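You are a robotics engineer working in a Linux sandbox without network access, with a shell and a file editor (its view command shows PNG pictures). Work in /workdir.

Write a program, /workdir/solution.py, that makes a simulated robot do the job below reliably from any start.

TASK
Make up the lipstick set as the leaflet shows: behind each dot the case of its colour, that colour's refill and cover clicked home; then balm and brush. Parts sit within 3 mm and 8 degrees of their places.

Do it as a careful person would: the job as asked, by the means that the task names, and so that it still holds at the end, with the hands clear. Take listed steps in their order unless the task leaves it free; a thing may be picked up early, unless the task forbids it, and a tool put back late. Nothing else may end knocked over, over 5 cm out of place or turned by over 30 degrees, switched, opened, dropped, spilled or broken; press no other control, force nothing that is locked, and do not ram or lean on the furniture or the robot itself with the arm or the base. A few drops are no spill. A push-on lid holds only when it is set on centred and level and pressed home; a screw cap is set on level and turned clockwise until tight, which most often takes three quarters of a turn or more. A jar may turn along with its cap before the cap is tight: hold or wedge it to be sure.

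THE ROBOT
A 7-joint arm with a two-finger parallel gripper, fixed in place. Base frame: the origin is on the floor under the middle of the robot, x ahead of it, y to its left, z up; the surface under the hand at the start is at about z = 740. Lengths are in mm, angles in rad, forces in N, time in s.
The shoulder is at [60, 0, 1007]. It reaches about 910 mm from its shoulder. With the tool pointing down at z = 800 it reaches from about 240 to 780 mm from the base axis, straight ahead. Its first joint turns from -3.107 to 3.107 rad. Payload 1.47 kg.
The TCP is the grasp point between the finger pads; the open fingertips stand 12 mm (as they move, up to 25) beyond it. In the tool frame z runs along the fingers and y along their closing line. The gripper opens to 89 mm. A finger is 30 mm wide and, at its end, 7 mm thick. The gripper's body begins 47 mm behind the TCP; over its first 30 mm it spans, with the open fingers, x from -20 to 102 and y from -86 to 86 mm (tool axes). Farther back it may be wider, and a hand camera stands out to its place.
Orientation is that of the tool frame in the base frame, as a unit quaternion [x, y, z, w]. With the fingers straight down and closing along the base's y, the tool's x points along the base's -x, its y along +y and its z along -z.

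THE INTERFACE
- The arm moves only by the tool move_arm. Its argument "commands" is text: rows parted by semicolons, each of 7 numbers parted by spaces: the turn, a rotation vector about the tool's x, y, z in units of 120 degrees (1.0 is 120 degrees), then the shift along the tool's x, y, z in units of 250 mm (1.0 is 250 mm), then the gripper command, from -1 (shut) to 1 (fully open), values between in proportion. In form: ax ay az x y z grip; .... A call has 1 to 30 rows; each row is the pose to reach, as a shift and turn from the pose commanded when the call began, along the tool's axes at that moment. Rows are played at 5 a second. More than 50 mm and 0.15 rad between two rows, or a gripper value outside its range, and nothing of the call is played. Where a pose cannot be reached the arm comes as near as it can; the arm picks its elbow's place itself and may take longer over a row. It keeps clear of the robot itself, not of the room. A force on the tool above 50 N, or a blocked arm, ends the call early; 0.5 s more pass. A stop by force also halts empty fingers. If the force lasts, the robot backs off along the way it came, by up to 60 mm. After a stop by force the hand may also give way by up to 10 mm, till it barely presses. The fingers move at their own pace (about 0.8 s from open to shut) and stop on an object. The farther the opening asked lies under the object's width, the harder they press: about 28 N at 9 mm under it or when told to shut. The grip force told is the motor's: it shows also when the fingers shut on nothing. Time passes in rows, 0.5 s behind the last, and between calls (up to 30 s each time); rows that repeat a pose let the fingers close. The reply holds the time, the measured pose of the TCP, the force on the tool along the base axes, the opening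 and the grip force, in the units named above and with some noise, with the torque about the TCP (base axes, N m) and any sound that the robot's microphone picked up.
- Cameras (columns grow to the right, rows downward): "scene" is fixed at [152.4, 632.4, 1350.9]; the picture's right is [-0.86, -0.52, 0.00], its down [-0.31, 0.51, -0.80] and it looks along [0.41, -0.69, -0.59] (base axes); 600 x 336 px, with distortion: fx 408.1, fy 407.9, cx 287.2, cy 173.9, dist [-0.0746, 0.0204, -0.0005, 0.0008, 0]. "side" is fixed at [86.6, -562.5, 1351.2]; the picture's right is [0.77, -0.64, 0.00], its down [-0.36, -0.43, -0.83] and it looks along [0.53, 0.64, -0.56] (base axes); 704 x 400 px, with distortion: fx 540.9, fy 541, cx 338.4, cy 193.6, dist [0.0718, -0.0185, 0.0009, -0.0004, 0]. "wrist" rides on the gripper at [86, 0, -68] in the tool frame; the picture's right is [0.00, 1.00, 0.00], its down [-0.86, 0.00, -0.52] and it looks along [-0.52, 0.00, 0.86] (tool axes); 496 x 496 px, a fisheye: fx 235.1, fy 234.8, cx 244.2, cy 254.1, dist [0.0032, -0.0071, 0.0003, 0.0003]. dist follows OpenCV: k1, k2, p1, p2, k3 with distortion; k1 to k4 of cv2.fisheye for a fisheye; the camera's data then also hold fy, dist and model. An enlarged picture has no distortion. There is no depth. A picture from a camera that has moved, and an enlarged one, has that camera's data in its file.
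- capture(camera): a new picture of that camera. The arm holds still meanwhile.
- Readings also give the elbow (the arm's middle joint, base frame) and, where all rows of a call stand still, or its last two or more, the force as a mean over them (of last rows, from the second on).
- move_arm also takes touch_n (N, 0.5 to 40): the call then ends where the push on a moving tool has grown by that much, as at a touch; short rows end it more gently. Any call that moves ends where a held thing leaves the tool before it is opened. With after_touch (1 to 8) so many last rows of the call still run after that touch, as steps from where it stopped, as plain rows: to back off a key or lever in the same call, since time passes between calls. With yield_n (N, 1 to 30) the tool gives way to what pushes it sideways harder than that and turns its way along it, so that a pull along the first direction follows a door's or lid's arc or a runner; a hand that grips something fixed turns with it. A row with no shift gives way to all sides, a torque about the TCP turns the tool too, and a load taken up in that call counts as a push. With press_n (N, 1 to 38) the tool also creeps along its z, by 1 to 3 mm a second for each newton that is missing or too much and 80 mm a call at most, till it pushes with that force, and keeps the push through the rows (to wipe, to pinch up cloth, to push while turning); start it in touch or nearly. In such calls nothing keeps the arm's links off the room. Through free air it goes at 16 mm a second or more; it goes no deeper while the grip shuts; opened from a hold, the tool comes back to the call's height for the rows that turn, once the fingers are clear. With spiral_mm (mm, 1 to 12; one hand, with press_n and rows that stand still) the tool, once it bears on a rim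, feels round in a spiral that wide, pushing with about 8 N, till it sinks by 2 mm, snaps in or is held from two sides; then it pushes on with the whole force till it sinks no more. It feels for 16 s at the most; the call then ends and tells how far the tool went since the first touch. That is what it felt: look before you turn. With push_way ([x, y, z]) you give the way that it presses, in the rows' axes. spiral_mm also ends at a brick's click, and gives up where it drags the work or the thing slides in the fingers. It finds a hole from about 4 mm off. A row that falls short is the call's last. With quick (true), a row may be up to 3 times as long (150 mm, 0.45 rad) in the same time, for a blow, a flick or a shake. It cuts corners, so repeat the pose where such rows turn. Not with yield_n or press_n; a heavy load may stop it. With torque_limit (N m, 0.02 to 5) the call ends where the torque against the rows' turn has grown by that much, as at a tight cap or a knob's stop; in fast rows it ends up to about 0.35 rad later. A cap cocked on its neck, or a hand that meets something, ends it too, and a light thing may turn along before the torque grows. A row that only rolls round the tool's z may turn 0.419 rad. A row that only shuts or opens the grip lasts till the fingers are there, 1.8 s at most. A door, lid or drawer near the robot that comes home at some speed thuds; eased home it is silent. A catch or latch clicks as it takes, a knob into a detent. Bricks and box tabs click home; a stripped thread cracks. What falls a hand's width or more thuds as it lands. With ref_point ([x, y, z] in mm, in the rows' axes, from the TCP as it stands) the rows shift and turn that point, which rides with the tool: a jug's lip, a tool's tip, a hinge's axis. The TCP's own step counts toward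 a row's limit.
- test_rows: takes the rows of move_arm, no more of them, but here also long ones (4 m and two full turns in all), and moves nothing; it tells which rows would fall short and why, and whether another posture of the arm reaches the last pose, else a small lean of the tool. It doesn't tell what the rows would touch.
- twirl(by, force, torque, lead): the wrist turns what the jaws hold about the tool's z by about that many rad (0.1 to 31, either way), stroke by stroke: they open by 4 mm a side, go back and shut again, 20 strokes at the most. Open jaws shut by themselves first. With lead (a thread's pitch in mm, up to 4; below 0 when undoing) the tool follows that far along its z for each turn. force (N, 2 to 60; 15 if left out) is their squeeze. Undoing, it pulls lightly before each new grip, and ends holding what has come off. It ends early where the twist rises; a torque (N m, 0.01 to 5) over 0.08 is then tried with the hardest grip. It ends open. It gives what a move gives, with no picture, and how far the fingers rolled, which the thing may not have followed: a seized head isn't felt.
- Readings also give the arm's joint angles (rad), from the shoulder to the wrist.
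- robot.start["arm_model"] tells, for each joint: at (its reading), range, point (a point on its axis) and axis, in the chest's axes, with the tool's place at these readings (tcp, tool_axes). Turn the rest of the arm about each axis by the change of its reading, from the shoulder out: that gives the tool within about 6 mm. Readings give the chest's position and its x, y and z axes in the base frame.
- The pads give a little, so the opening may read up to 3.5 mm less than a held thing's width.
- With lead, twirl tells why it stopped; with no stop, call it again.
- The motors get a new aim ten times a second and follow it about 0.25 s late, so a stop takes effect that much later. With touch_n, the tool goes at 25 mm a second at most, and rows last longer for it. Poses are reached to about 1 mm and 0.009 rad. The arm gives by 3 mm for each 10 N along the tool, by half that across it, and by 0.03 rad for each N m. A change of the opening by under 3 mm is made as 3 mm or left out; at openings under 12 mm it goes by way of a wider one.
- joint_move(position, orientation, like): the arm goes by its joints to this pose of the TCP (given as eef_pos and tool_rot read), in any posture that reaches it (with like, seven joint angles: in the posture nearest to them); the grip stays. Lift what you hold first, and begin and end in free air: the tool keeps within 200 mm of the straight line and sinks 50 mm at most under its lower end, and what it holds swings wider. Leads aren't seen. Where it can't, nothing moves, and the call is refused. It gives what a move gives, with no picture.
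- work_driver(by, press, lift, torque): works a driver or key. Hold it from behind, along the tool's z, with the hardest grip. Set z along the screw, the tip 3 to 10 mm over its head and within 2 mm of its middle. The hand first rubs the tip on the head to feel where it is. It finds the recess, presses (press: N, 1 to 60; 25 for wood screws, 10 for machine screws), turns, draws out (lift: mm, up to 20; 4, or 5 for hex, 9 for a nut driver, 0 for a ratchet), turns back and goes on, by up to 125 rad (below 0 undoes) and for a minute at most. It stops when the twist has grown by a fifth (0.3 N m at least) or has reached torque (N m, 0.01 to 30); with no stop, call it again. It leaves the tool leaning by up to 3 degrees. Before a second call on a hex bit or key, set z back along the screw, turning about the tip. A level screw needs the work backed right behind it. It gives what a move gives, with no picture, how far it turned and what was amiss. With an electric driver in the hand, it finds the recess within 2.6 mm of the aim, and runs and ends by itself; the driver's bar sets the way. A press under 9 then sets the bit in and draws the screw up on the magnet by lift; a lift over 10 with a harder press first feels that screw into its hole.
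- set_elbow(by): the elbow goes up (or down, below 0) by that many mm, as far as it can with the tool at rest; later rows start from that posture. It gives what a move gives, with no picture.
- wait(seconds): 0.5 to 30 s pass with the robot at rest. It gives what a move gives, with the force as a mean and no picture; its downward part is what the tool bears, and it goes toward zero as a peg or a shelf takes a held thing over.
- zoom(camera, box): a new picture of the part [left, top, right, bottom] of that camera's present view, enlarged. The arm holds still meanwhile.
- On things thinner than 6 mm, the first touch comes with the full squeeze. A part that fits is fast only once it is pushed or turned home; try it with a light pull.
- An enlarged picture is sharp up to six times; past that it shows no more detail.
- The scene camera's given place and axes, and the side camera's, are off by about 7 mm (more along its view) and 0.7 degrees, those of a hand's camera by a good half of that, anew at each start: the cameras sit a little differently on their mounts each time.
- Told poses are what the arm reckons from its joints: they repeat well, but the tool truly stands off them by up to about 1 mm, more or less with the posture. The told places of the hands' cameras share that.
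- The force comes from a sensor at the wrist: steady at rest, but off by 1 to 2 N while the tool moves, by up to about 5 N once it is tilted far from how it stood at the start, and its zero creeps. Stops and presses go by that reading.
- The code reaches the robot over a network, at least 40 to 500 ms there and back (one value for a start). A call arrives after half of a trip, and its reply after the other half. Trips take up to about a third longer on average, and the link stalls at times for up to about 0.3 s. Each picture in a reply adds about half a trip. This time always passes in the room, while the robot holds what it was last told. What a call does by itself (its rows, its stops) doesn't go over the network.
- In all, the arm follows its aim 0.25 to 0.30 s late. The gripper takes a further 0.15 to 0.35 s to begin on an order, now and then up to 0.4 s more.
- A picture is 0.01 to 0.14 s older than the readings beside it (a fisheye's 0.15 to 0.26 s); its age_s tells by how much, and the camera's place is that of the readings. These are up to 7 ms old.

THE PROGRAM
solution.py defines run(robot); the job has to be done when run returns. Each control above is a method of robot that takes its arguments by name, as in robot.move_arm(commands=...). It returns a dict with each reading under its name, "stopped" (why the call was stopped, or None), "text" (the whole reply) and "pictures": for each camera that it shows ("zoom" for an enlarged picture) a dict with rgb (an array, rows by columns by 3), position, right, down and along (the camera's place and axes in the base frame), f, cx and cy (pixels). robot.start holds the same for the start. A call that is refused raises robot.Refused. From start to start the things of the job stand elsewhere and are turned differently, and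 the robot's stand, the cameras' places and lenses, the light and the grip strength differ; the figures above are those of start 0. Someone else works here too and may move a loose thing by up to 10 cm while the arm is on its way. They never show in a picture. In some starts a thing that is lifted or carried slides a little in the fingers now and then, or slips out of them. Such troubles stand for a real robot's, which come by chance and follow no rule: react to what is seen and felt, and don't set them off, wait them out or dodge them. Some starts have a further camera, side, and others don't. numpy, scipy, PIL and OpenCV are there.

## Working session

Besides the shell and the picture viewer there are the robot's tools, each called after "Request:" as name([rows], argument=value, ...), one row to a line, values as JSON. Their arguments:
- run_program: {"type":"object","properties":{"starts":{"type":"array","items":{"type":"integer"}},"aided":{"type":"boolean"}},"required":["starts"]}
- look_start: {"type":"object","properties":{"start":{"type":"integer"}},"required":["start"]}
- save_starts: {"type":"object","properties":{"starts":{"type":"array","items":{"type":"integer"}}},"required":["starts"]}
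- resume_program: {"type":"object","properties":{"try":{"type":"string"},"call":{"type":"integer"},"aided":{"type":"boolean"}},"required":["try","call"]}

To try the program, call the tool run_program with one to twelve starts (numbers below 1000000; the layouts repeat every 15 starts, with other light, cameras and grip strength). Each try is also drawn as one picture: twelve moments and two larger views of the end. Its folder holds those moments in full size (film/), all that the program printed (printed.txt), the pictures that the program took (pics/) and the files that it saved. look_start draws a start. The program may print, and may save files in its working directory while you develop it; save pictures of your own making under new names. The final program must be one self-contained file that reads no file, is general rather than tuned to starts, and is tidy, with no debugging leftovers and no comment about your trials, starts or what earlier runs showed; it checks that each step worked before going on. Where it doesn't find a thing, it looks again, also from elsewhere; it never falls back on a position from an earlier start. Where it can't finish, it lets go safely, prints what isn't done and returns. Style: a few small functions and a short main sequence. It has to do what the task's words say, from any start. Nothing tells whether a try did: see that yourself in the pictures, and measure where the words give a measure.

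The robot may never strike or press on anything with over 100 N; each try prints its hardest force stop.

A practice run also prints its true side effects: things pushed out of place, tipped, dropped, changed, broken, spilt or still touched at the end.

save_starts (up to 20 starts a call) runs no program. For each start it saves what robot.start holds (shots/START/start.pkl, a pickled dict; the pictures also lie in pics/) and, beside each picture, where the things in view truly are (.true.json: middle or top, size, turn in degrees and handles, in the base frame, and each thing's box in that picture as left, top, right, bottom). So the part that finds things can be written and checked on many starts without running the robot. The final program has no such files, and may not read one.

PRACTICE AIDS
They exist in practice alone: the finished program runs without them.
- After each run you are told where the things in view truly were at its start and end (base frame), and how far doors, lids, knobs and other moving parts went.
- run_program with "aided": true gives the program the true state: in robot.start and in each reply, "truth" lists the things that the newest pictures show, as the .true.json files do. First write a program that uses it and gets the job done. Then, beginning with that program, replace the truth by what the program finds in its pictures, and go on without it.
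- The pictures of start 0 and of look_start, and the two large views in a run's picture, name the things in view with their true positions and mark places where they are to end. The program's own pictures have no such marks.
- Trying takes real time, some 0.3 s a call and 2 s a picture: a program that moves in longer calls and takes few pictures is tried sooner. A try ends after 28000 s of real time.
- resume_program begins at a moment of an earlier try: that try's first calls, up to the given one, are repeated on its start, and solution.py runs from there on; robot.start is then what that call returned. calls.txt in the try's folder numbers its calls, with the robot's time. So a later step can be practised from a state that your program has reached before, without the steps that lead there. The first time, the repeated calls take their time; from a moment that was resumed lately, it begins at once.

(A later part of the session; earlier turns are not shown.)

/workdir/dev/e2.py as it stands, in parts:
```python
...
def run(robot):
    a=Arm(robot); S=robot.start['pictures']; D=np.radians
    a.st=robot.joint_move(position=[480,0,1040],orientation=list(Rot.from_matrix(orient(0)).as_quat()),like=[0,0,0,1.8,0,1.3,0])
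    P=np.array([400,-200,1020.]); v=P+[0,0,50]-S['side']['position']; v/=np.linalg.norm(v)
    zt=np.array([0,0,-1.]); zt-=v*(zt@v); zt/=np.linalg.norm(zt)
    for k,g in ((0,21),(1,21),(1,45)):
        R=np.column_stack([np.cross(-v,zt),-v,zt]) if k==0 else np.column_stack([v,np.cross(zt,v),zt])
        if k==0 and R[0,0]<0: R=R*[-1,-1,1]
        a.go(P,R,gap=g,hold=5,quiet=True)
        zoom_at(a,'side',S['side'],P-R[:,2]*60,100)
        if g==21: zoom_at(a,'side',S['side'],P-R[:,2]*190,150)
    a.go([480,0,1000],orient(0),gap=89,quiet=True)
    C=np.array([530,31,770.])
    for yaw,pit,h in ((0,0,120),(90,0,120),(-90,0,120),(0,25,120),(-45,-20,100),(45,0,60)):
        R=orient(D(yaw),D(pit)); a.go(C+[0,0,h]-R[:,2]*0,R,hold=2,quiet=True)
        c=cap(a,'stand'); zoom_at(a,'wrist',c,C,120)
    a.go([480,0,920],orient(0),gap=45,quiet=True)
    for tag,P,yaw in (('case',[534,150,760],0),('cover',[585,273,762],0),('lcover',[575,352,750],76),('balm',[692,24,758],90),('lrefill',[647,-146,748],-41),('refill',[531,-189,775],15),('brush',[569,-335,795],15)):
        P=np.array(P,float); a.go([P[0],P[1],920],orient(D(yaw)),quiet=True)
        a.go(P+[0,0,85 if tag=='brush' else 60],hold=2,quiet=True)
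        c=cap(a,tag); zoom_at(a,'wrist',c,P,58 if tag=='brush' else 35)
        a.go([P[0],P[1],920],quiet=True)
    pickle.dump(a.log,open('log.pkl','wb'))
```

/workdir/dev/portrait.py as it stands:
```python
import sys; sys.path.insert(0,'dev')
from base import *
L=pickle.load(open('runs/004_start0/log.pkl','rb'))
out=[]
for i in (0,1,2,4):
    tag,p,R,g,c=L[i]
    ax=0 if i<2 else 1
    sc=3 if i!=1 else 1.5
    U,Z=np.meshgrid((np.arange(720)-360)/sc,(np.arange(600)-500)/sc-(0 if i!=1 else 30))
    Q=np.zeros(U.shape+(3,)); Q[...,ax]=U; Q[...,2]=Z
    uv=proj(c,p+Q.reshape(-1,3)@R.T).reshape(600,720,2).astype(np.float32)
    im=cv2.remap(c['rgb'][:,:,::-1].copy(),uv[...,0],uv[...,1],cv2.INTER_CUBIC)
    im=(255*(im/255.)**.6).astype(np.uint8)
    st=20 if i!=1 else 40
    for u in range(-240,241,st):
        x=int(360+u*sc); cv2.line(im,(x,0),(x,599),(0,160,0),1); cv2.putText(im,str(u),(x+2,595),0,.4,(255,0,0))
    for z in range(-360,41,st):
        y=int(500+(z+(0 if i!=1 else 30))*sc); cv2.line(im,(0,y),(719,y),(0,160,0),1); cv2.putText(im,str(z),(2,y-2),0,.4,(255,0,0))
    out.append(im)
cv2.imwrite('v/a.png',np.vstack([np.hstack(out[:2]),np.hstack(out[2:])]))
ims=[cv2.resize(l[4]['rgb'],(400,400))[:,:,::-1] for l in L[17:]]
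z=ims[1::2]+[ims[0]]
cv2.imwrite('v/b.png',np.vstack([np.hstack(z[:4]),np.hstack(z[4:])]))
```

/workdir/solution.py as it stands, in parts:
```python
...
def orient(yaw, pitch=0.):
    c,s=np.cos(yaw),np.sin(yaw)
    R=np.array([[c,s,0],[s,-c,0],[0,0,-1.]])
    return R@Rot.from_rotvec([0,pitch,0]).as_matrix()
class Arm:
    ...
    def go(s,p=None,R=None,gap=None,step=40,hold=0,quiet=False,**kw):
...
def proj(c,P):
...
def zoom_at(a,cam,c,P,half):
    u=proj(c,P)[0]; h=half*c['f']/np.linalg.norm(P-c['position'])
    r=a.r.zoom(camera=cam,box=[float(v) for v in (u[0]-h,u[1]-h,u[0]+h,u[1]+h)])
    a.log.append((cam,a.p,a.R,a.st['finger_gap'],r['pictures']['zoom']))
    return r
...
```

```bash
cd /workdir; python3 - <<'EOF'
s=open('dev/base.py').read()
s=s.replace("box=[float(v) for v in (u[0]-h,u[1]-h,u[0]+h,u[1]+h)]","box=[float(v) for v in np.clip([u[0]-h,u[1]-h,u[0]+h,u[1]+h],0,[c['rgb'].shape[1],c['rgb'].shape[0]]*2)]")
open('dev/base.py','w').write(s)
EOF
sed -i 's/P=np.array(\[400,-200,1020.\])/P=np.array([420,-200,930.])/' dev/e2.py; sed -i 's/004_start0/005_start0/' dev/portrait.py
cat dev/base.py dev/e2.py > solution.py
```

```text
(no output)
```

Request:
run_program(starts=[0])

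```text
start 0: the program ran to its end; ended at 97 s after 64 calls; force stops 0; side effects: none; picture: runs/005_start0/film.png
truly, at the start (base frame, mm): lipstick stand middle [530.0, 31.0, 755.0], turned 160.0 degrees; red lipstick case middle [626.0, 161.0, 760.0], turned -65.0 degrees; pink lipstick case middle [534.0, 150.0, 760.0], turned -81.0 degrees; orange lipstick case middle [536.0, 300.0, 760.0], turned -88.0 degrees; purple lipstick case middle [698.0, 86.0, 760.0], turned 172.0 degrees; lip brush middle [569.0, -335.0, 795.0], turned -75.0 degrees; lip balm pot middle [692.0, 24.0, 758.0], turned -62.0 degrees; red lipstick refill middle [531.0, -189.0, 775.0], turned -75.0 degrees; red lipstick cover middle [659.0, 206.0, 750.0], turned -1.0 degrees; pink lipstick refill middle [556.0, -286.0, 775.0], turned -75.0 degrees; pink lipstick cover middle [585.0, 273.0, 762.0], turned -98.0 degrees; orange lipstick refill middle [647.0, -146.0, 748.0], turned 49.0 degrees; orange lipstick cover middle [565.0, 193.0, 762.0], turned -115.0 degrees; purple lipstick refill middle [544.0, -238.0, 775.0], turned -75.0 degrees; purple lipstick cover middle [575.0, 352.0, 750.0], turned -14.0 degrees; refill holder middle [544.0, -238.0, 752.0], turned -75.0 degrees
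truly, at the end (base frame, mm): lipstick stand middle [530.0, 31.0, 755.0], turned 160.0 degrees; red lipstick case middle [626.0, 161.0, 760.0], turned -65.0 degrees; pink lipstick case middle [534.0, 150.0, 760.0], turned -81.0 degrees; orange lipstick case middle [536.0, 300.0, 760.0], turned -88.0 degrees; purple lipstick case middle [698.0, 86.0, 760.0], turned 172.0 degrees; lip brush middle [569.0, -335.0, 795.0], turned -75.0 degrees; lip balm pot middle [692.0, 24.0, 758.0], turned -62.0 degrees; red lipstick refill middle [531.0, -189.0, 775.0], turned -75.0 degrees; red lipstick cover middle [659.0, 206.0, 750.0], turned -1.0 degrees; pink lipstick refill middle [556.0, -286.0, 775.0], turned -75.0 degrees; pink lipstick cover middle [585.0, 273.0, 762.0], turned -98.0 degrees; orange lipstick refill middle [647.0, -146.0, 748.0], turned 49.0 degrees; orange lipstick cover middle [565.0, 193.0, 762.0], turned -115.0 degrees; purple lipstick refill middle [544.0, -238.0, 775.0], turned -75.0 degrees; purple lipstick cover middle [575.0, 352.0, 750.0], turned -14.0 degrees; refill holder middle [544.0, -238.0, 752.0], turned -75.0 degrees
```

```bash
cd /workdir; python3 dev/portrait.py
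```

```text
(no output)
```

View /workdir/v/a.png

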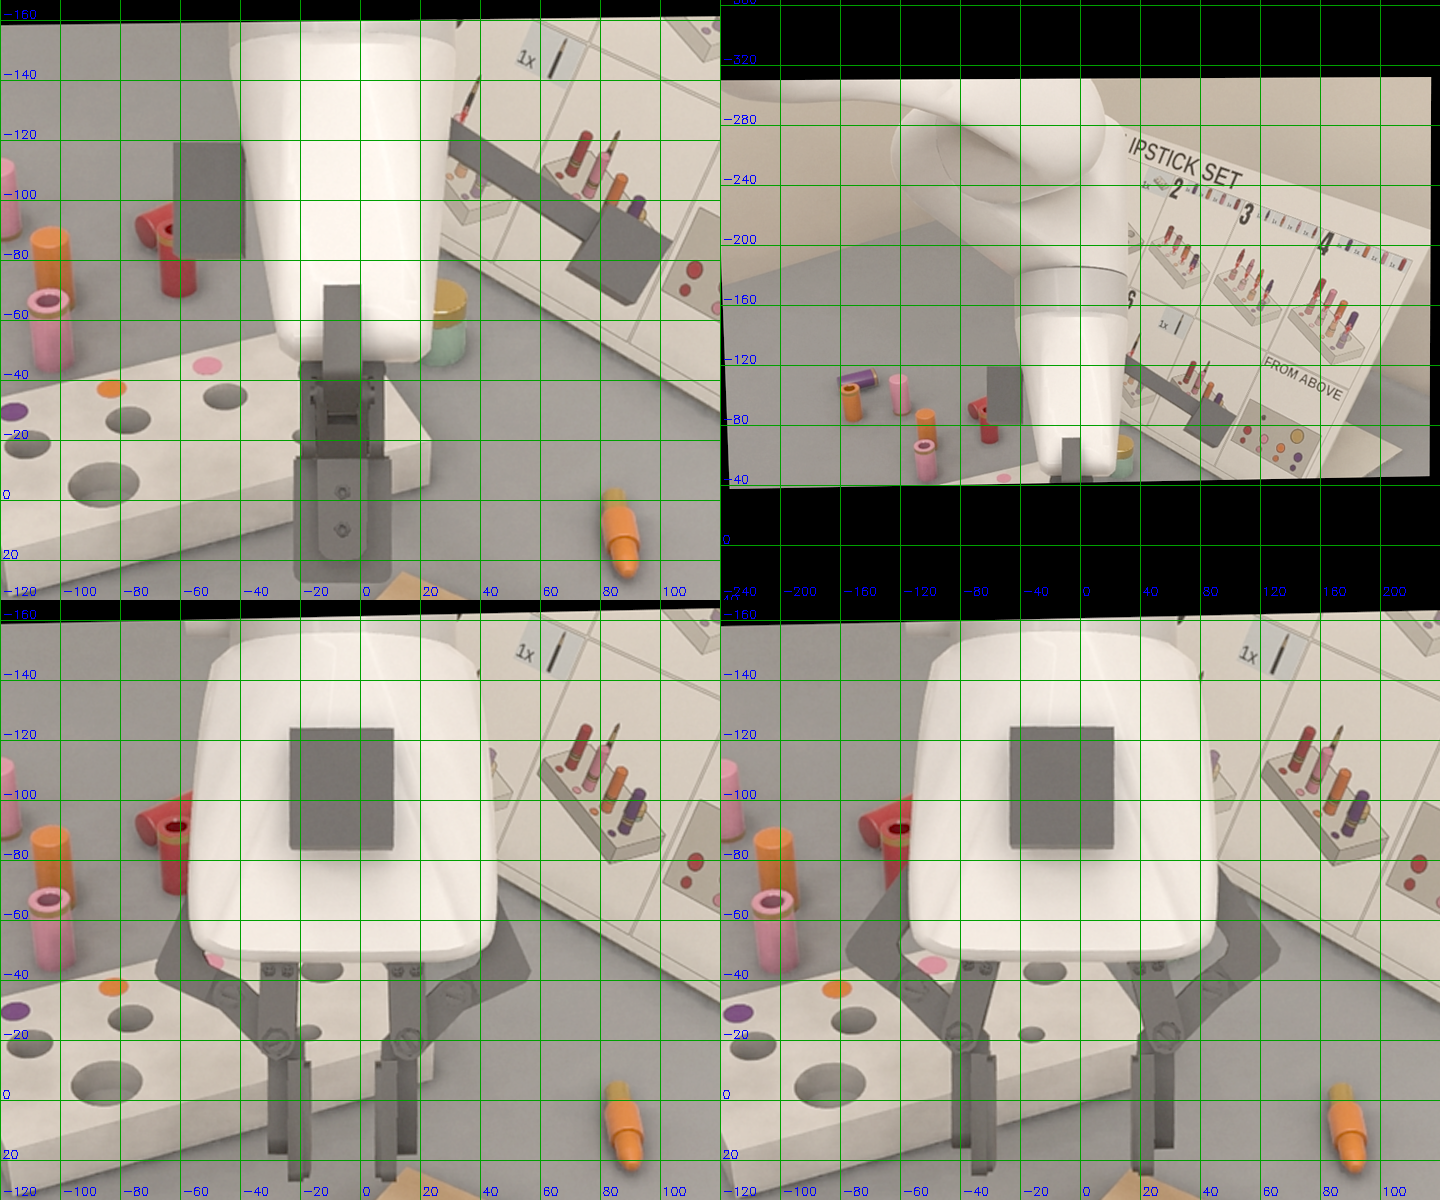

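View /workdir/v/b.png

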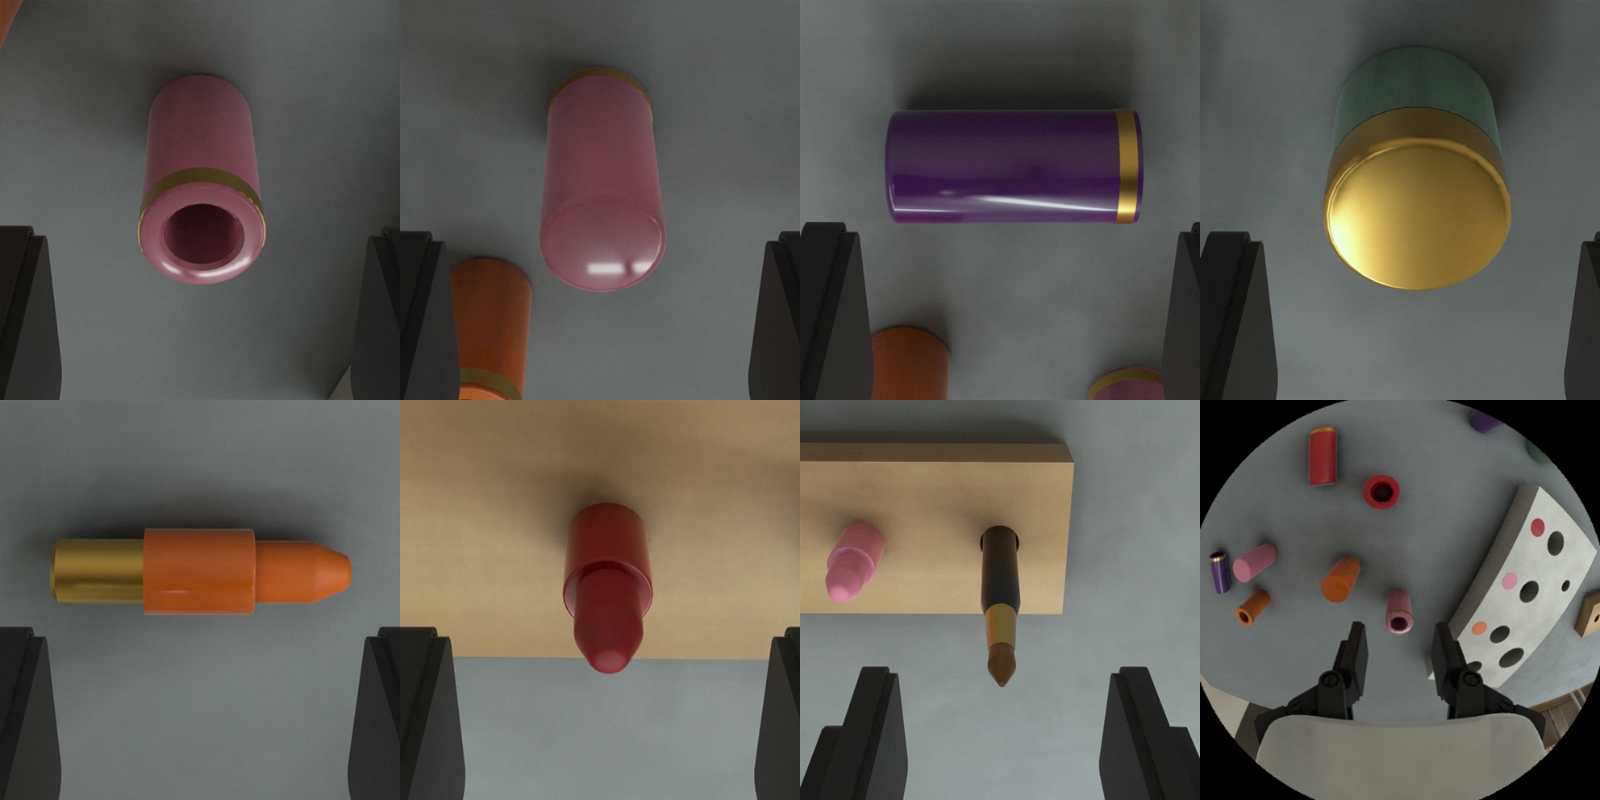

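```bash
cd /workdir; cat > dev/m1.py <<'EOF'
import sys; sys.path.insert(0,'dev')
from base import *
L=pickle.load(open('runs/005_start0/log.pkl','rb'))
ims=[l[4]['rgb'][:,:,::-1] for l in L[5:17]]
cv2.imwrite('v/a.png',np.vstack([np.hstack([cv2.resize(i,(330,330)) for i in ims[0:8:2]]),np.hstack([cv2.resize(i,(330,330)) for i in ims[1:8:2]])]))
yaw=np.radians(160); Rs=Rot.from_rotvec([0,0,yaw]).as_matrix()
U,V=np.meshgrid((np.arange(1000)-500)/4,-(np.arange(560)-280)/4)
Q=np.stack([U,V,0*U],-1).reshape(-1,3)@Rs.T+[530,31,770]
c=L[6][4]; uv=proj(c,Q).reshape(560,1000,2).astype(np.float32)
im=cv2.remap(c['rgb'][:,:,::-1].copy(),uv[...,0],uv[...,1],cv2.INTER_CUBIC)
for u in range(-120,121,20): cv2.line(im,(500+4*u,0),(500+4*u,559),(0,160,0)); cv2.putText(im,str(u),(502+4*u,555),0,.4,(255,0,0))
for u in range(-60,61,20): cv2.line(im,(0,280-4*u),(999,280-4*u),(0,160,0)); cv2.putText(im,str(u),(2,278-4*u),0,.4,(255,0,0))
a=cv2.imread('v/a.png'); cv2.imwrite('v/a.png',np.vstack([a,np.hstack([im,np.zeros((560,320,3),np.uint8)])]))
for l in L[5:9]:
    c=l[4]; print(l[1],{k:v for k,v in c.items() if k!='rgb'}); Rc=np.column_stack([c['right'],c['down'],c['along']]); print(l[2].T@(c['position']-l[1]), (l[2].T@Rc).round(4).tolist())
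EOF
python3 dev/m1.py
```

```text
[529.7  31.6 890. ] {'position': array([617.4,  32.6, 958.6]), 'right': array([ 0., -1., -0.]), 'down': array([-0.86, -0.  ,  0.52]), 'along': array([-0.52, -0.  , -0.86]), 'f': 235.1, 'cx': 244.2, 'cy': 254.1, 'fy': 234.8, 'dist': array([ 0.  , -0.01,  0.  ,  0.  ]), 'model': 'fisheye', 'age_s': 0.219}
[ 87.84  -0.79 -68.42] [[-0.0007, -0.8555, -0.5179], [1.0, -0.0008, -0.0002], [-0.0003, -0.5179, 0.8555]]
[529.7  31.6 890. ] {'position': array([617.4,  32.6, 958.7]), 'right': array([ 0., -1., -0.]), 'down': array([-0.86, -0.  ,  0.52]), 'along': array([-0.52, -0.  , -0.86]), 'f': 306.6, 'cx': 243.2, 'cy': 306.4, 'age_s': 0.218}
[ 87.84  -0.79 -68.52] [[-0.0006, -0.8555, -0.5178], [1.0, -0.0008, -0.0001], [-0.0003, -0.5178, 0.8555]]
[530.3  30.7 890.2] {'position': array([531.3, 118.6, 958.3]), 'right': array([ 1., -0.,  0.]), 'down': array([-0.  , -0.85,  0.52]), 'along': array([ 0.  , -0.52, -0.85]), 'f': 235.1, 'cx': 244.2, 'cy': 254.1, 'fy': 234.8, 'dist': array([ 0.  , -0.01,  0.  ,  0.  ]), 'model': 'fisheye', 'age_s': 0.197}
[ 87.61   1.29 -68.47] [[-0.0013, -0.8565, -0.5163], [1.0, -0.0, -0.0025], [0.0022, -0.5163, 0.8565]]
[530.3  30.7 890.2] {'position': array([531.3, 118.6, 958.3]), 'right': array([ 1., -0.,  0.]), 'down': array([-0.  , -0.85,  0.52]), 'along': array([ 0.  , -0.52, -0.85]), 'f': 305.5, 'cx': 252.1, 'cy': 308.0, 'age_s': 0.205}
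[ 87.61   1.29 -68.47] [[-0.0015, -0.8565, -0.5164], [1.0, -0.0001, -0.0026], [0.0021, -0.5163, 0.8564]]
```

View /workdir/v/a.png

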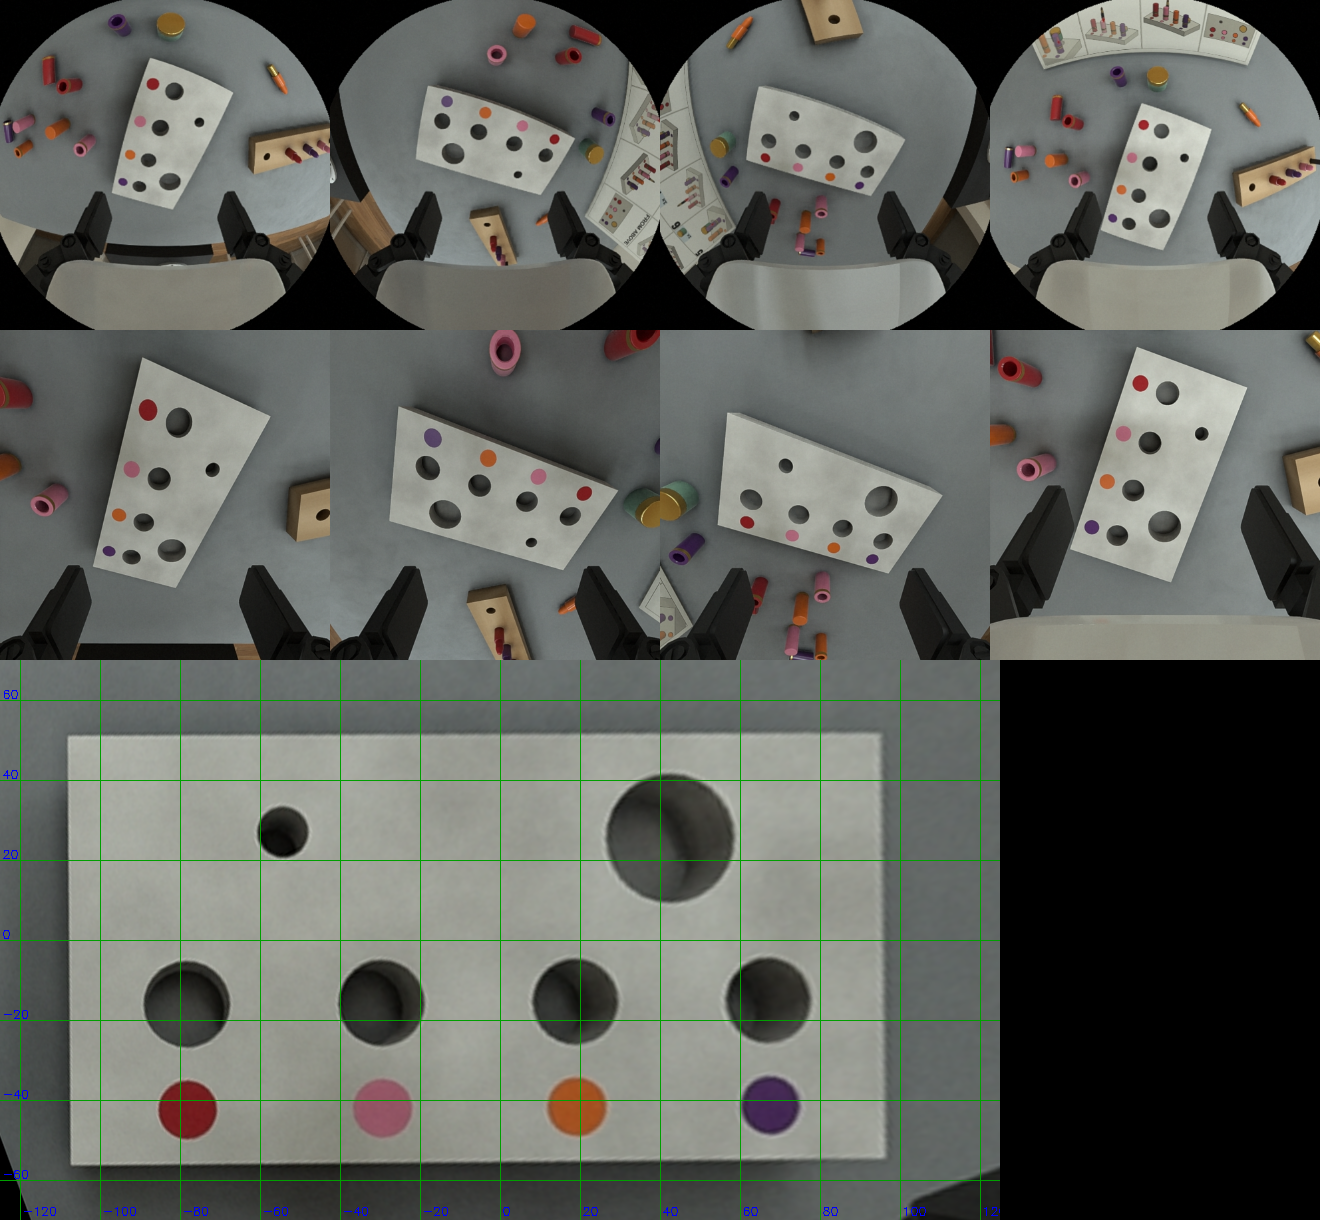

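```bash
cd /workdir; cat > dev/m2.py <<'EOF'
import sys; sys.path.insert(0,'dev')
from base import *
from scipy.optimize import least_squares
from scipy.ndimage import map_coordinates, gaussian_filter1d
L=pickle.load(open('runs/005_start0/log.pkl','rb'))
W=[l for l in L[5:] if l[4].get('model')=='fisheye']
A=np.vstack([np.hstack([l[2],np.eye(3)]) for l in W]); b=np.concatenate([l[4]['position']-l[1] for l in W])
x=np.linalg.lstsq(A,b,rcond=None)[0]; print('mount,world',x); print((A@x-b).reshape(-1,3).T)
for s in range(15):
    d=pickle.load(open(f'shots/{s}/start.pkl','rb')); c=d['pictures']['wrist']; R=Rot.from_quat(d['tool_rot']).as_matrix()
    print(s,R.T@(c['position']-d['eef_pos']),np.degrees(Rot.from_matrix(R.T@np.column_stack([c['right'],c['down'],c['along']])).as_euler('ZXY')),c['f'],c['cx'],c['cy'],c['dist'].tolist())
V=L[5:17]
def cam(l,d,mode):
    c=dict(l[4]); Rc=np.column_stack([c['right'],c['down'],c['along']]); Rc=Rot.from_matrix(Rc).as_matrix()
    pos=c['position']-(x[3:] if mode else 0)
    c['position']=pos+Rc@d[:3]; Rc=Rc@Rot.from_rotvec(d[3:]).as_matrix(); c['right'],c['down'],c['along']=Rc.T; return c
G0=np.array([[-75,-15,11],[-25,-15,11],[25,-15,11],[75,-15,11],[-75,-42,7.5],[-25,-42,7.5],[25,-42,7.5],[75,-42,7.5],[-50,28,6.5],[50,27,16.5]],float)
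def model(G,sz):
    P=[];T=[]
    a=np.linspace(0,2*np.pi,24,endpoint=False)
    for cx,cy,r in G:
        P.append(np.c_[cx+r*np.cos(a),cy+r*np.sin(a),0*a]); T.append(np.c_[-np.sin(a),np.cos(a),0*a])
    t=np.linspace(-.9,.9,24)
    for s in (1,-1):
        P.append(np.c_[t*105,0*t+s*sz[1],0*t]);T.append(np.c_[0*t+1,0*t,0*t]);P.append(np.c_[0*t+s*sz[0],t*55,0*t]);T.append(np.c_[0*t,0*t+1,0*t])
    return np.vstack(P),np.vstack(T)
def unpack(v): return v[:6],Rot.from_rotvec([0,0,v[9]]).as_matrix(),v[6:9],G0+v[10:40].reshape(10,3),np.array([105,55])+v[40:42]
for mode in (0,1):
  v=np.zeros(42); v[6:10]=[530,31,770,np.radians(160)]
  for it,w in enumerate((6,6,3,2,1.5)):
    d,R,p,G,sz=unpack(v); P,T=model(G,sz); obs=[]
    for l in V:
        c=cam(l,d,mode); Q=P@R.T+p; u=proj(c,Q); t=proj(c,Q+T@R.T*.1)-u; t/=np.linalg.norm(t,axis=1)[:,None]; n=t[:,::-1]*[1,-1]
        sc=c['f']/np.linalg.norm(p-c['position']); s=np.arange(-w*sc-2,w*sc+2,.25); S=u[:,None]+s[None,:,None]*n[:,None]
        pr=np.stack([map_coordinates(c['rgb'][...,k].astype(float),[S[...,1],S[...,0]],order=3,mode='nearest') for k in range(3)],-1)
        g=np.linalg.norm(gaussian_filter1d(pr,3,axis=1,order=1),axis=2); k=g[:,1:-1].argmax(1)+1; i=np.arange(len(k))
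        o=s[k]+.25*.5*(g[i,k-1]-g[i,k+1])/np.minimum(g[i,k-1]-2*g[i,k]+g[i,k+1],-1e-6)
        ok=(g[i,k]>2)&(abs(o)<w*sc); obs.append((u+n*o[:,None],n,ok/sc))
    def res(v):
        d,R,p,G,sz=unpack(v); Q=model(G,sz)[0]@R.T+p
        return np.concatenate([((proj(cam(l,d,mode),Q)-o[0])*o[1]).sum(1)*o[2] for l,o in zip(V,obs)]+[v[10:]*(10 if it<2 else .02),v[:3]*.01])
    r=least_squares(res,v,loss='soft_l1',f_scale=.3,x_scale='jac'); v=r.x
  d,R,p,G,sz=unpack(v); print('mode',mode,'med',np.median(abs(r.fun[r.fun!=0])),d[:3],np.degrees(d[3:]),p,np.degrees(v[9]),sz); print(G.T)
  print([round(float(np.median(abs(f[f!=0]))),3) for f in r.fun[:12*len(P)].reshape(12,-1)])
  np.save(f'dev/cal{mode}.npy',np.r_[d,x[3:]])
EOF
python3 dev/m2.py
```

```text
mount,world [ 86.53   0.02 -67.63   1.03   1.05   0.78]
[[-0.27 -0.23 -0.2  -0.05  0.08 -0.23  0.13 -0.07  0.06  0.31 -0.04  0.29  0.21]
 [ 0.24 -0.03 -0.18  0.13  0.05 -0.12 -0.06 -0.06  0.17 -0.22  0.17 -0.01 -0.07]
 [-0.01 -0.05  0.22  0.21  0.14 -0.19 -0.33 -0.33 -0.17  0.24  0.28 -0.09  0.09]]
0 [ 85.56   1.1  -68.17] [ 90.08 -31.03   0.02] 235.1 244.2 254.1 [0.0032, -0.0071, 0.0003, 0.0003]
1 [ 86.84   1.   -68.03] [ 90.09 -31.18  -0.04] 235.1 244.2 254.1 [0.0032, -0.0071, 0.0003, 0.0003]
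2 [ 85.7    0.43 -68.  ] [ 89.99 -31.22   0.  ] 235.1 244.2 254.1 [0.0032, -0.0071, 0.0003, 0.0003]
3 [ 86.7   1.2 -68.1] [ 90.01 -31.2    0.08] 235.1 244.2 254.1 [0.0032, -0.0071, 0.0003, 0.0003]
4 [ 86.    -1.41 -68.4 ] [ 89.96 -31.1    0.03] 235.1 244.2 254.1 [0.0032, -0.0071, 0.0003, 0.0003]
5 [ 85.76  -0.91 -67.97] [ 89.9  -31.03   0.05] 235.1 244.2 254.1 [0.0032, -0.0071, 0.0003, 0.0003]
6 [ 86.     1.06 -68.3 ] [ 90.01 -31.05  -0.07] 235.1 244.2 254.1 [0.0032, -0.0071, 0.0003, 0.0003]
7 [ 87.5   0.  -68.2] [ 90.09 -30.98  -0.05] 235.1 244.2 254.1 [0.0032, -0.0071, 0.0003, 0.0003]
8 [ 85.8   -0.74 -68.2 ] [ 90.01 -31.11   0.06] 235.1 244.2 254.1 [0.0032, -0.0071, 0.0003, 0.0003]
9 [ 87.36  -1.   -68.47] [ 90.14 -31.05   0.17] 235.1 244.2 254.1 [0.0032, -0.0071, 0.0003, 0.0003]
10 [ 85.8   0.7 -68.4] [ 89.97 -31.11   0.08] 235.1 244.2 254.1 [0.0032, -0.0071, 0.0003, 0.0003]
11 [ 86.     0.93 -68.  ] [ 89.98 -31.14   0.07] 235.1 244.2 254.1 [0.0032, -0.0071, 0.0003, 0.0003]
12 [ 85.5   0.5 -68.3] [ 89.95 -31.14  -0.03] 235.1 244.2 254.1 [0.0032, -0.0071, 0.0003, 0.0003]
13 [ 87.2    1.11 -68.5 ] [ 90.   -31.14  -0.06] 235.1 244.2 254.1 [0.0032, -0.0071, 0.0003, 0.0003]
14 [ 85.7   -0.91 -68.5 ] [ 89.8  -31.12  -0.12] 235.1 244.2 254.1 [0.0032, -0.0071, 0.0003, 0.0003]
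mode 0 med 0.13921310952835292 [-1.75  3.38 -4.44] [-0.62 -0.01  0.08] [530.74  32.76 770.83] 160.32055358162515 [105.15  55.11]
[[-75.13 -25.09  24.99  75.1  -75.18 -25.07  25.08  75.27 -50.09  50.02]
 [-14.04 -14.02 -14.02 -13.98 -41.12 -41.1  -41.09 -41.07  30.04  28.05]
 [ 10.97  10.95  10.94  10.92   7.41   7.52   7.44   7.46   6.43  16.53]]
[0.18, 0.172, 0.18, 0.123, 0.19, 0.13, 0.179, 0.268, 0.086, 0.109, 0.099, 0.108]
mode 1 med 0.13921299571132836 [-1.75  3.38 -4.44] [-0.62 -0.01  0.08] [529.7   31.71 770.05] 160.32055368018138 [105.15  55.11]
[[-75.13 -25.09  24.99  75.1  -75.18 -25.07  25.08  75.27 -50.09  50.02]
 [-14.04 -14.02 -14.02 -13.98 -41.12 -41.1  -41.09 -41.07  30.04  28.05]
 [ 10.97  10.95  10.94  10.92   7.41   7.52   7.44   7.46   6.43  16.53]]
[0.18, 0.172, 0.18, 0.123, 0.19, 0.13, 0.179, 0.268, 0.086, 0.109, 0.099, 0.108]
```

```bash
cd /workdir; cat > dev/m3.py <<'EOF'
import sys; sys.path.insert(0,'dev')
from base import *
L=pickle.load(open('runs/005_start0/log.pkl','rb'))
W=[l for l in L[5:] if l[4].get('model')=='fisheye']
Rc=[np.column_stack([l[4]['right'],l[4]['down'],l[4]['along']]) for l in W]
A=np.vstack([np.hstack([r,np.eye(3)]) for r in Rc]); b=np.concatenate([l[4]['position']-l[1] for l in W])
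x=np.linalg.lstsq(A,b,rcond=None)[0]; print('mount,world',x); print((A@x-b).reshape(-1,3).T)
print(np.array([np.degrees(Rot.from_matrix(l[2].T@r).as_euler('ZXY')) for l,r in zip(W,Rc)]).T)
cal=np.load('dev/cal1.npy')
def cam(l):
    c=dict(l[4]); Rc=Rot.from_matrix(np.column_stack([c['right'],c['down'],c['along']])).as_matrix()
    c['position']=c['position']-cal[6:]+Rc@cal[:3]; Rc=Rc@Rot.from_rotvec(cal[3:6]).as_matrix(); c['right'],c['down'],c['along']=Rc.T; return c
Z={l[0]:None for l in L}; out=[]
# side-on charts: each part drawn on the plane through its axis that faces the camera
for k,P,ax in ((22,[575,352,750.5],166),(26,[647,-146,748],-131),(30,[569,-335,795],None),(24,[692,24,758],None),(18,[534,150,760],None)):
    c=cam(L[k]); P=np.array(P,float); a=np.array([0,0,1.]) if ax is None else np.array([np.cos(np.radians(ax)),np.sin(np.radians(ax)),0])
    s=np.cross(a,c['position']-P); s/=np.linalg.norm(s); sc=11
    U,V=np.meshgrid((np.arange(1250)-625)/sc,(np.arange(260)-130)/sc)
    uv=proj(c,P+U.reshape(-1,1)*a+V.reshape(-1,1)*s).reshape(260,1250,2).astype(np.float32)
    im=cv2.remap(c['rgb'][:,:,::-1].copy(),uv[...,0],uv[...,1],cv2.INTER_CUBIC)
    for u in range(-55,56,5): cv2.line(im,(625+sc*u,0),(625+sc*u,259),(0,160,0)); cv2.putText(im,str(u),(627+sc*u,255),0,.4,(255,255,0))
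    for u in range(-10,11,5): cv2.line(im,(0,130+sc*u),(1249,130+sc*u),(0,160,0))
    out.append(im)
cv2.imwrite('v/a.png',np.vstack(out[:3]))
EOF
python3 dev/m3.py
```

```text
mount,world [   0.02  -39.11 -102.65    0.96    1.15    0.79]
[[-0.26 -0.05 -0.13 -0.05  0.04 -0.28  0.1  -0.09  0.01  0.25 -0.01  0.3   0.16]
 [ 0.3   0.03 -0.16  0.03  0.07 -0.16 -0.08 -0.1   0.16 -0.23  0.09  0.08 -0.02]
 [-0.08  0.05  0.15  0.21 -0.06 -0.05 -0.33 -0.34  0.    0.42  0.07 -0.14  0.1 ]]
[[ 90.05  90.    90.    90.06  90.    90.09  89.95  89.95  90.02  89.82  89.97  89.94  89.93]
 [-31.19 -31.08 -31.19 -31.17 -31.25 -31.05 -31.15 -31.15 -31.03 -31.02 -31.28 -31.18 -31.14]
 [  0.02  -0.15   0.08  -0.06  -0.01   0.01  -0.12  -0.12  -0.02  -0.16  -0.06  -0.08  -0.09]]
```

View /workdir/v/a.png

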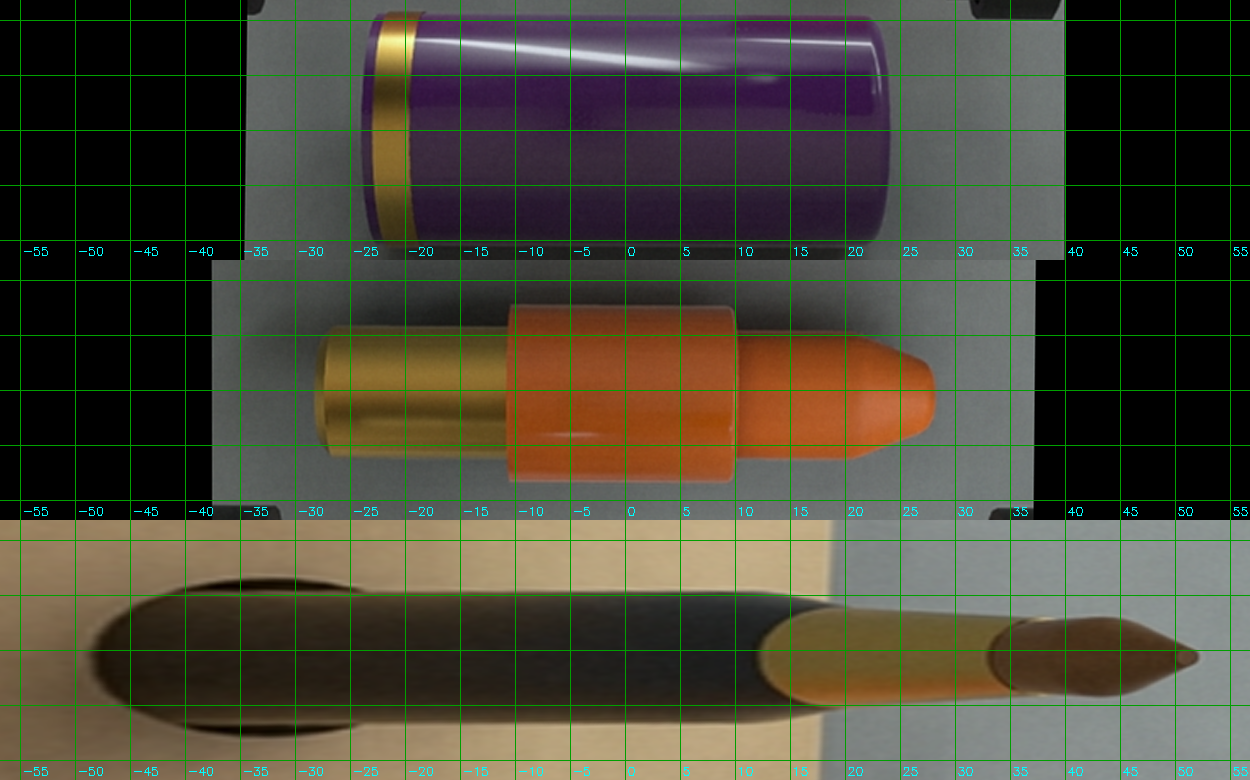

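```bash
cd /workdir; cat > dev/e3.py <<'EOF'
import sys
def cap(a,tag):
    r=a.r.capture(camera='wrist'); c=r['pictures']['wrist']
    a.log.append((tag,a.p,a.R,a.st['finger_gap'],c)); return c
def run(robot):
    sys.stdout=open('out.txt','w',buffering=1)
    a=Arm(robot); D=np.radians
    a.st=robot.joint_move(position=[480,0,1040],orientation=list(Rot.from_matrix(orient(0)).as_quat()),like=[0,0,0,1.8,0,1.3,0])
    a.go([480,100,900],quiet=True); print(a.p)
    for ax in range(3):
        o=[]
        for k in (1,1,1,1,-1,-1,-1,-1):
            d=np.zeros(3); d[ax]=.3*k/250
            a.st=robot.move_arm(commands='0 0 0 %f %f %f 1'%tuple(d)); o.append(a.p)
        print(np.array(o).T)
    print(robot.wait(seconds=1)['eef_pos'], robot.wait(seconds=1)['eef_pos'])
    Rs=Rot.from_rotvec([0,0,D(160.32)]).as_matrix(); S=np.array([529.7,31.7,770])
    def fine(p,R):
        a.go(p,R,quiet=True); a.go(p,R,quiet=True); a.go(p,R)
    def snd(): print('   ',a.st['clock'],[l for l in a.st['text'].split('\n')[10:] if not l.startswith('chest') and not l.startswith('joints')],{k:v for k,v in a.st.items() if 'sound' in k or 'hear' in k})
    for tag,xy,z0,tip,w,hole,top in (('case',(534,150),740,24,21,(-25,-14),770),('refill',(556.5,-286),747,20.5,16,(-25,-14),795),('cover',(585,273),740,18,21,(-25,-14),833),('balm',(692,24),740,23,32,(50,28),770),('brush',(569.3,-334.7),745,45,12,(-50,30),770)):
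        print('==',tag)
        R=orient(D(-90 if tag=='balm' else 15))
        a.go([*xy,920],R,gap=w+14,quiet=True); a.go([*xy,z0+tip+25+40],quiet=True)
        fine([*xy,z0+tip+25],R); a.go(gap=w-9,hold=4); 
        a.go([*xy,920],quiet=True)
        H=S+Rs@[*hole,0]; R=orient(D(70 if hole[1]<0 else -110)); a.go([*H[:2],920],R,quiet=True)
        fine([*H[:2],top+tip+25+6],R); c=cap(a,tag); zoom_at(a,'wrist',c,a.p-[0,0,30],38)
        a.go([*H[:2],760],touch_n=3,step=10); snd()
        if tag in('refill','cover'):
            for f in (6,10,15,20,25):
                a.go(press_n=f,hold=5); snd()
        else:
            a.go(press_n=6,hold=3,spiral_mm=3); snd()
        a.go(a.p+[0,0,.5],gap=w+10,hold=3); a.go(a.p+[0,0,35],quiet=True); c=cap(a,tag+'done'); zoom_at(a,'wrist',c,np.array([*H[:2],top+15]),45)
        a.go([*H[:2],920],quiet=True)
    pickle.dump(a.log,open('log.pkl','wb'))
EOF
cat dev/base.py dev/e3.py > solution.py
```

```text
(no output)
```

Request:
run_program(starts=[0])

```text
start 0: the program ran to its end; ended at 229 s after 136 calls; force stops 1, the hardest at 50 N; side effects: none; picture: runs/006_start0/film.png
truly, at the start (base frame, mm): lipstick stand middle [530.0, 31.0, 755.0], turned 160.0 degrees; red lipstick case middle [626.0, 161.0, 760.0], turned -65.0 degrees; pink lipstick case middle [534.0, 150.0, 760.0], turned -81.0 degrees; orange lipstick case middle [536.0, 300.0, 760.0], turned -88.0 degrees; purple lipstick case middle [698.0, 86.0, 760.0], turned 172.0 degrees; lip brush middle [569.0, -335.0, 795.0], turned -75.0 degrees; lip balm pot middle [692.0, 24.0, 758.0], turned -62.0 degrees; red lipstick refill middle [531.0, -189.0, 775.0], turned -75.0 degrees; red lipstick cover middle [659.0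, 206.0, 750.0], turned -1.0 degrees; pink lipstick refill middle [556.0, -286.0, 775.0], turned -75.0 degrees; pink lipstick cover middle [585.0, 273.0, 762.0], turned -98.0 degrees; orange lipstick refill middle [647.0, -146.0, 748.0], turned 49.0 degrees; orange lipstick cover middle [565.0, 193.0, 762.0], turned -115.0 degrees; purple lipstick refill middle [544.0, -238.0, 775.0], turned -75.0 degrees; purple lipstick cover middle [575.0, 352.0, 750.0], turned -14.0 degrees; refill holder middle [544.0, -238.0, 752.0], turned -75.0 degrees
truly, at the end (base frame, mm): lipstick stand middle [529.0, 32.0, 755.0], turned 160.0 degrees; red lipstick case middle [626.0, 161.0, 760.0], turned -65.0 degrees; pink lipstick case middle [558.0, 36.0, 772.0], turned -28.0 degrees; orange lipstick case middle [536.0, 300.0, 760.0], turned -88.0 degrees; purple lipstick case middle [698.0, 86.0, 760.0], turned 172.0 degrees; lip brush middle [566.0, -14.0, 802.0], turned 149.0 degrees; lip balm pot middle [473.0, 22.0, 770.0], turned -76.0 degrees; red lipstick refill middle [528.0, -191.0, 775.0], turned -76.0 degrees; red lipstick cover middle [659.0, 206.0, 750.0], turned -1.0 degrees; pink lipstick refill middle [500.0, 20.0, 778.0], turned 141.0 degrees; pink lipstick cover middle [558.0, 36.0, 815.0], turned -35.0 degrees; orange lipstick refill middle [647.0, -146.0, 748.0], turned 49.0 degrees; orange lipstick cover middle [565.0, 193.0, 762.0], turned -115.0 degrees; purple lipstick refill middle [540.0, -239.0, 775.0], turned -76.0 degrees; purple lipstick cover middle [575.0, 352.0, 750.0], turned -14.0 degrees; refill holder middle [539.0, -239.0, 752.0], turned -76.0 degrees
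```

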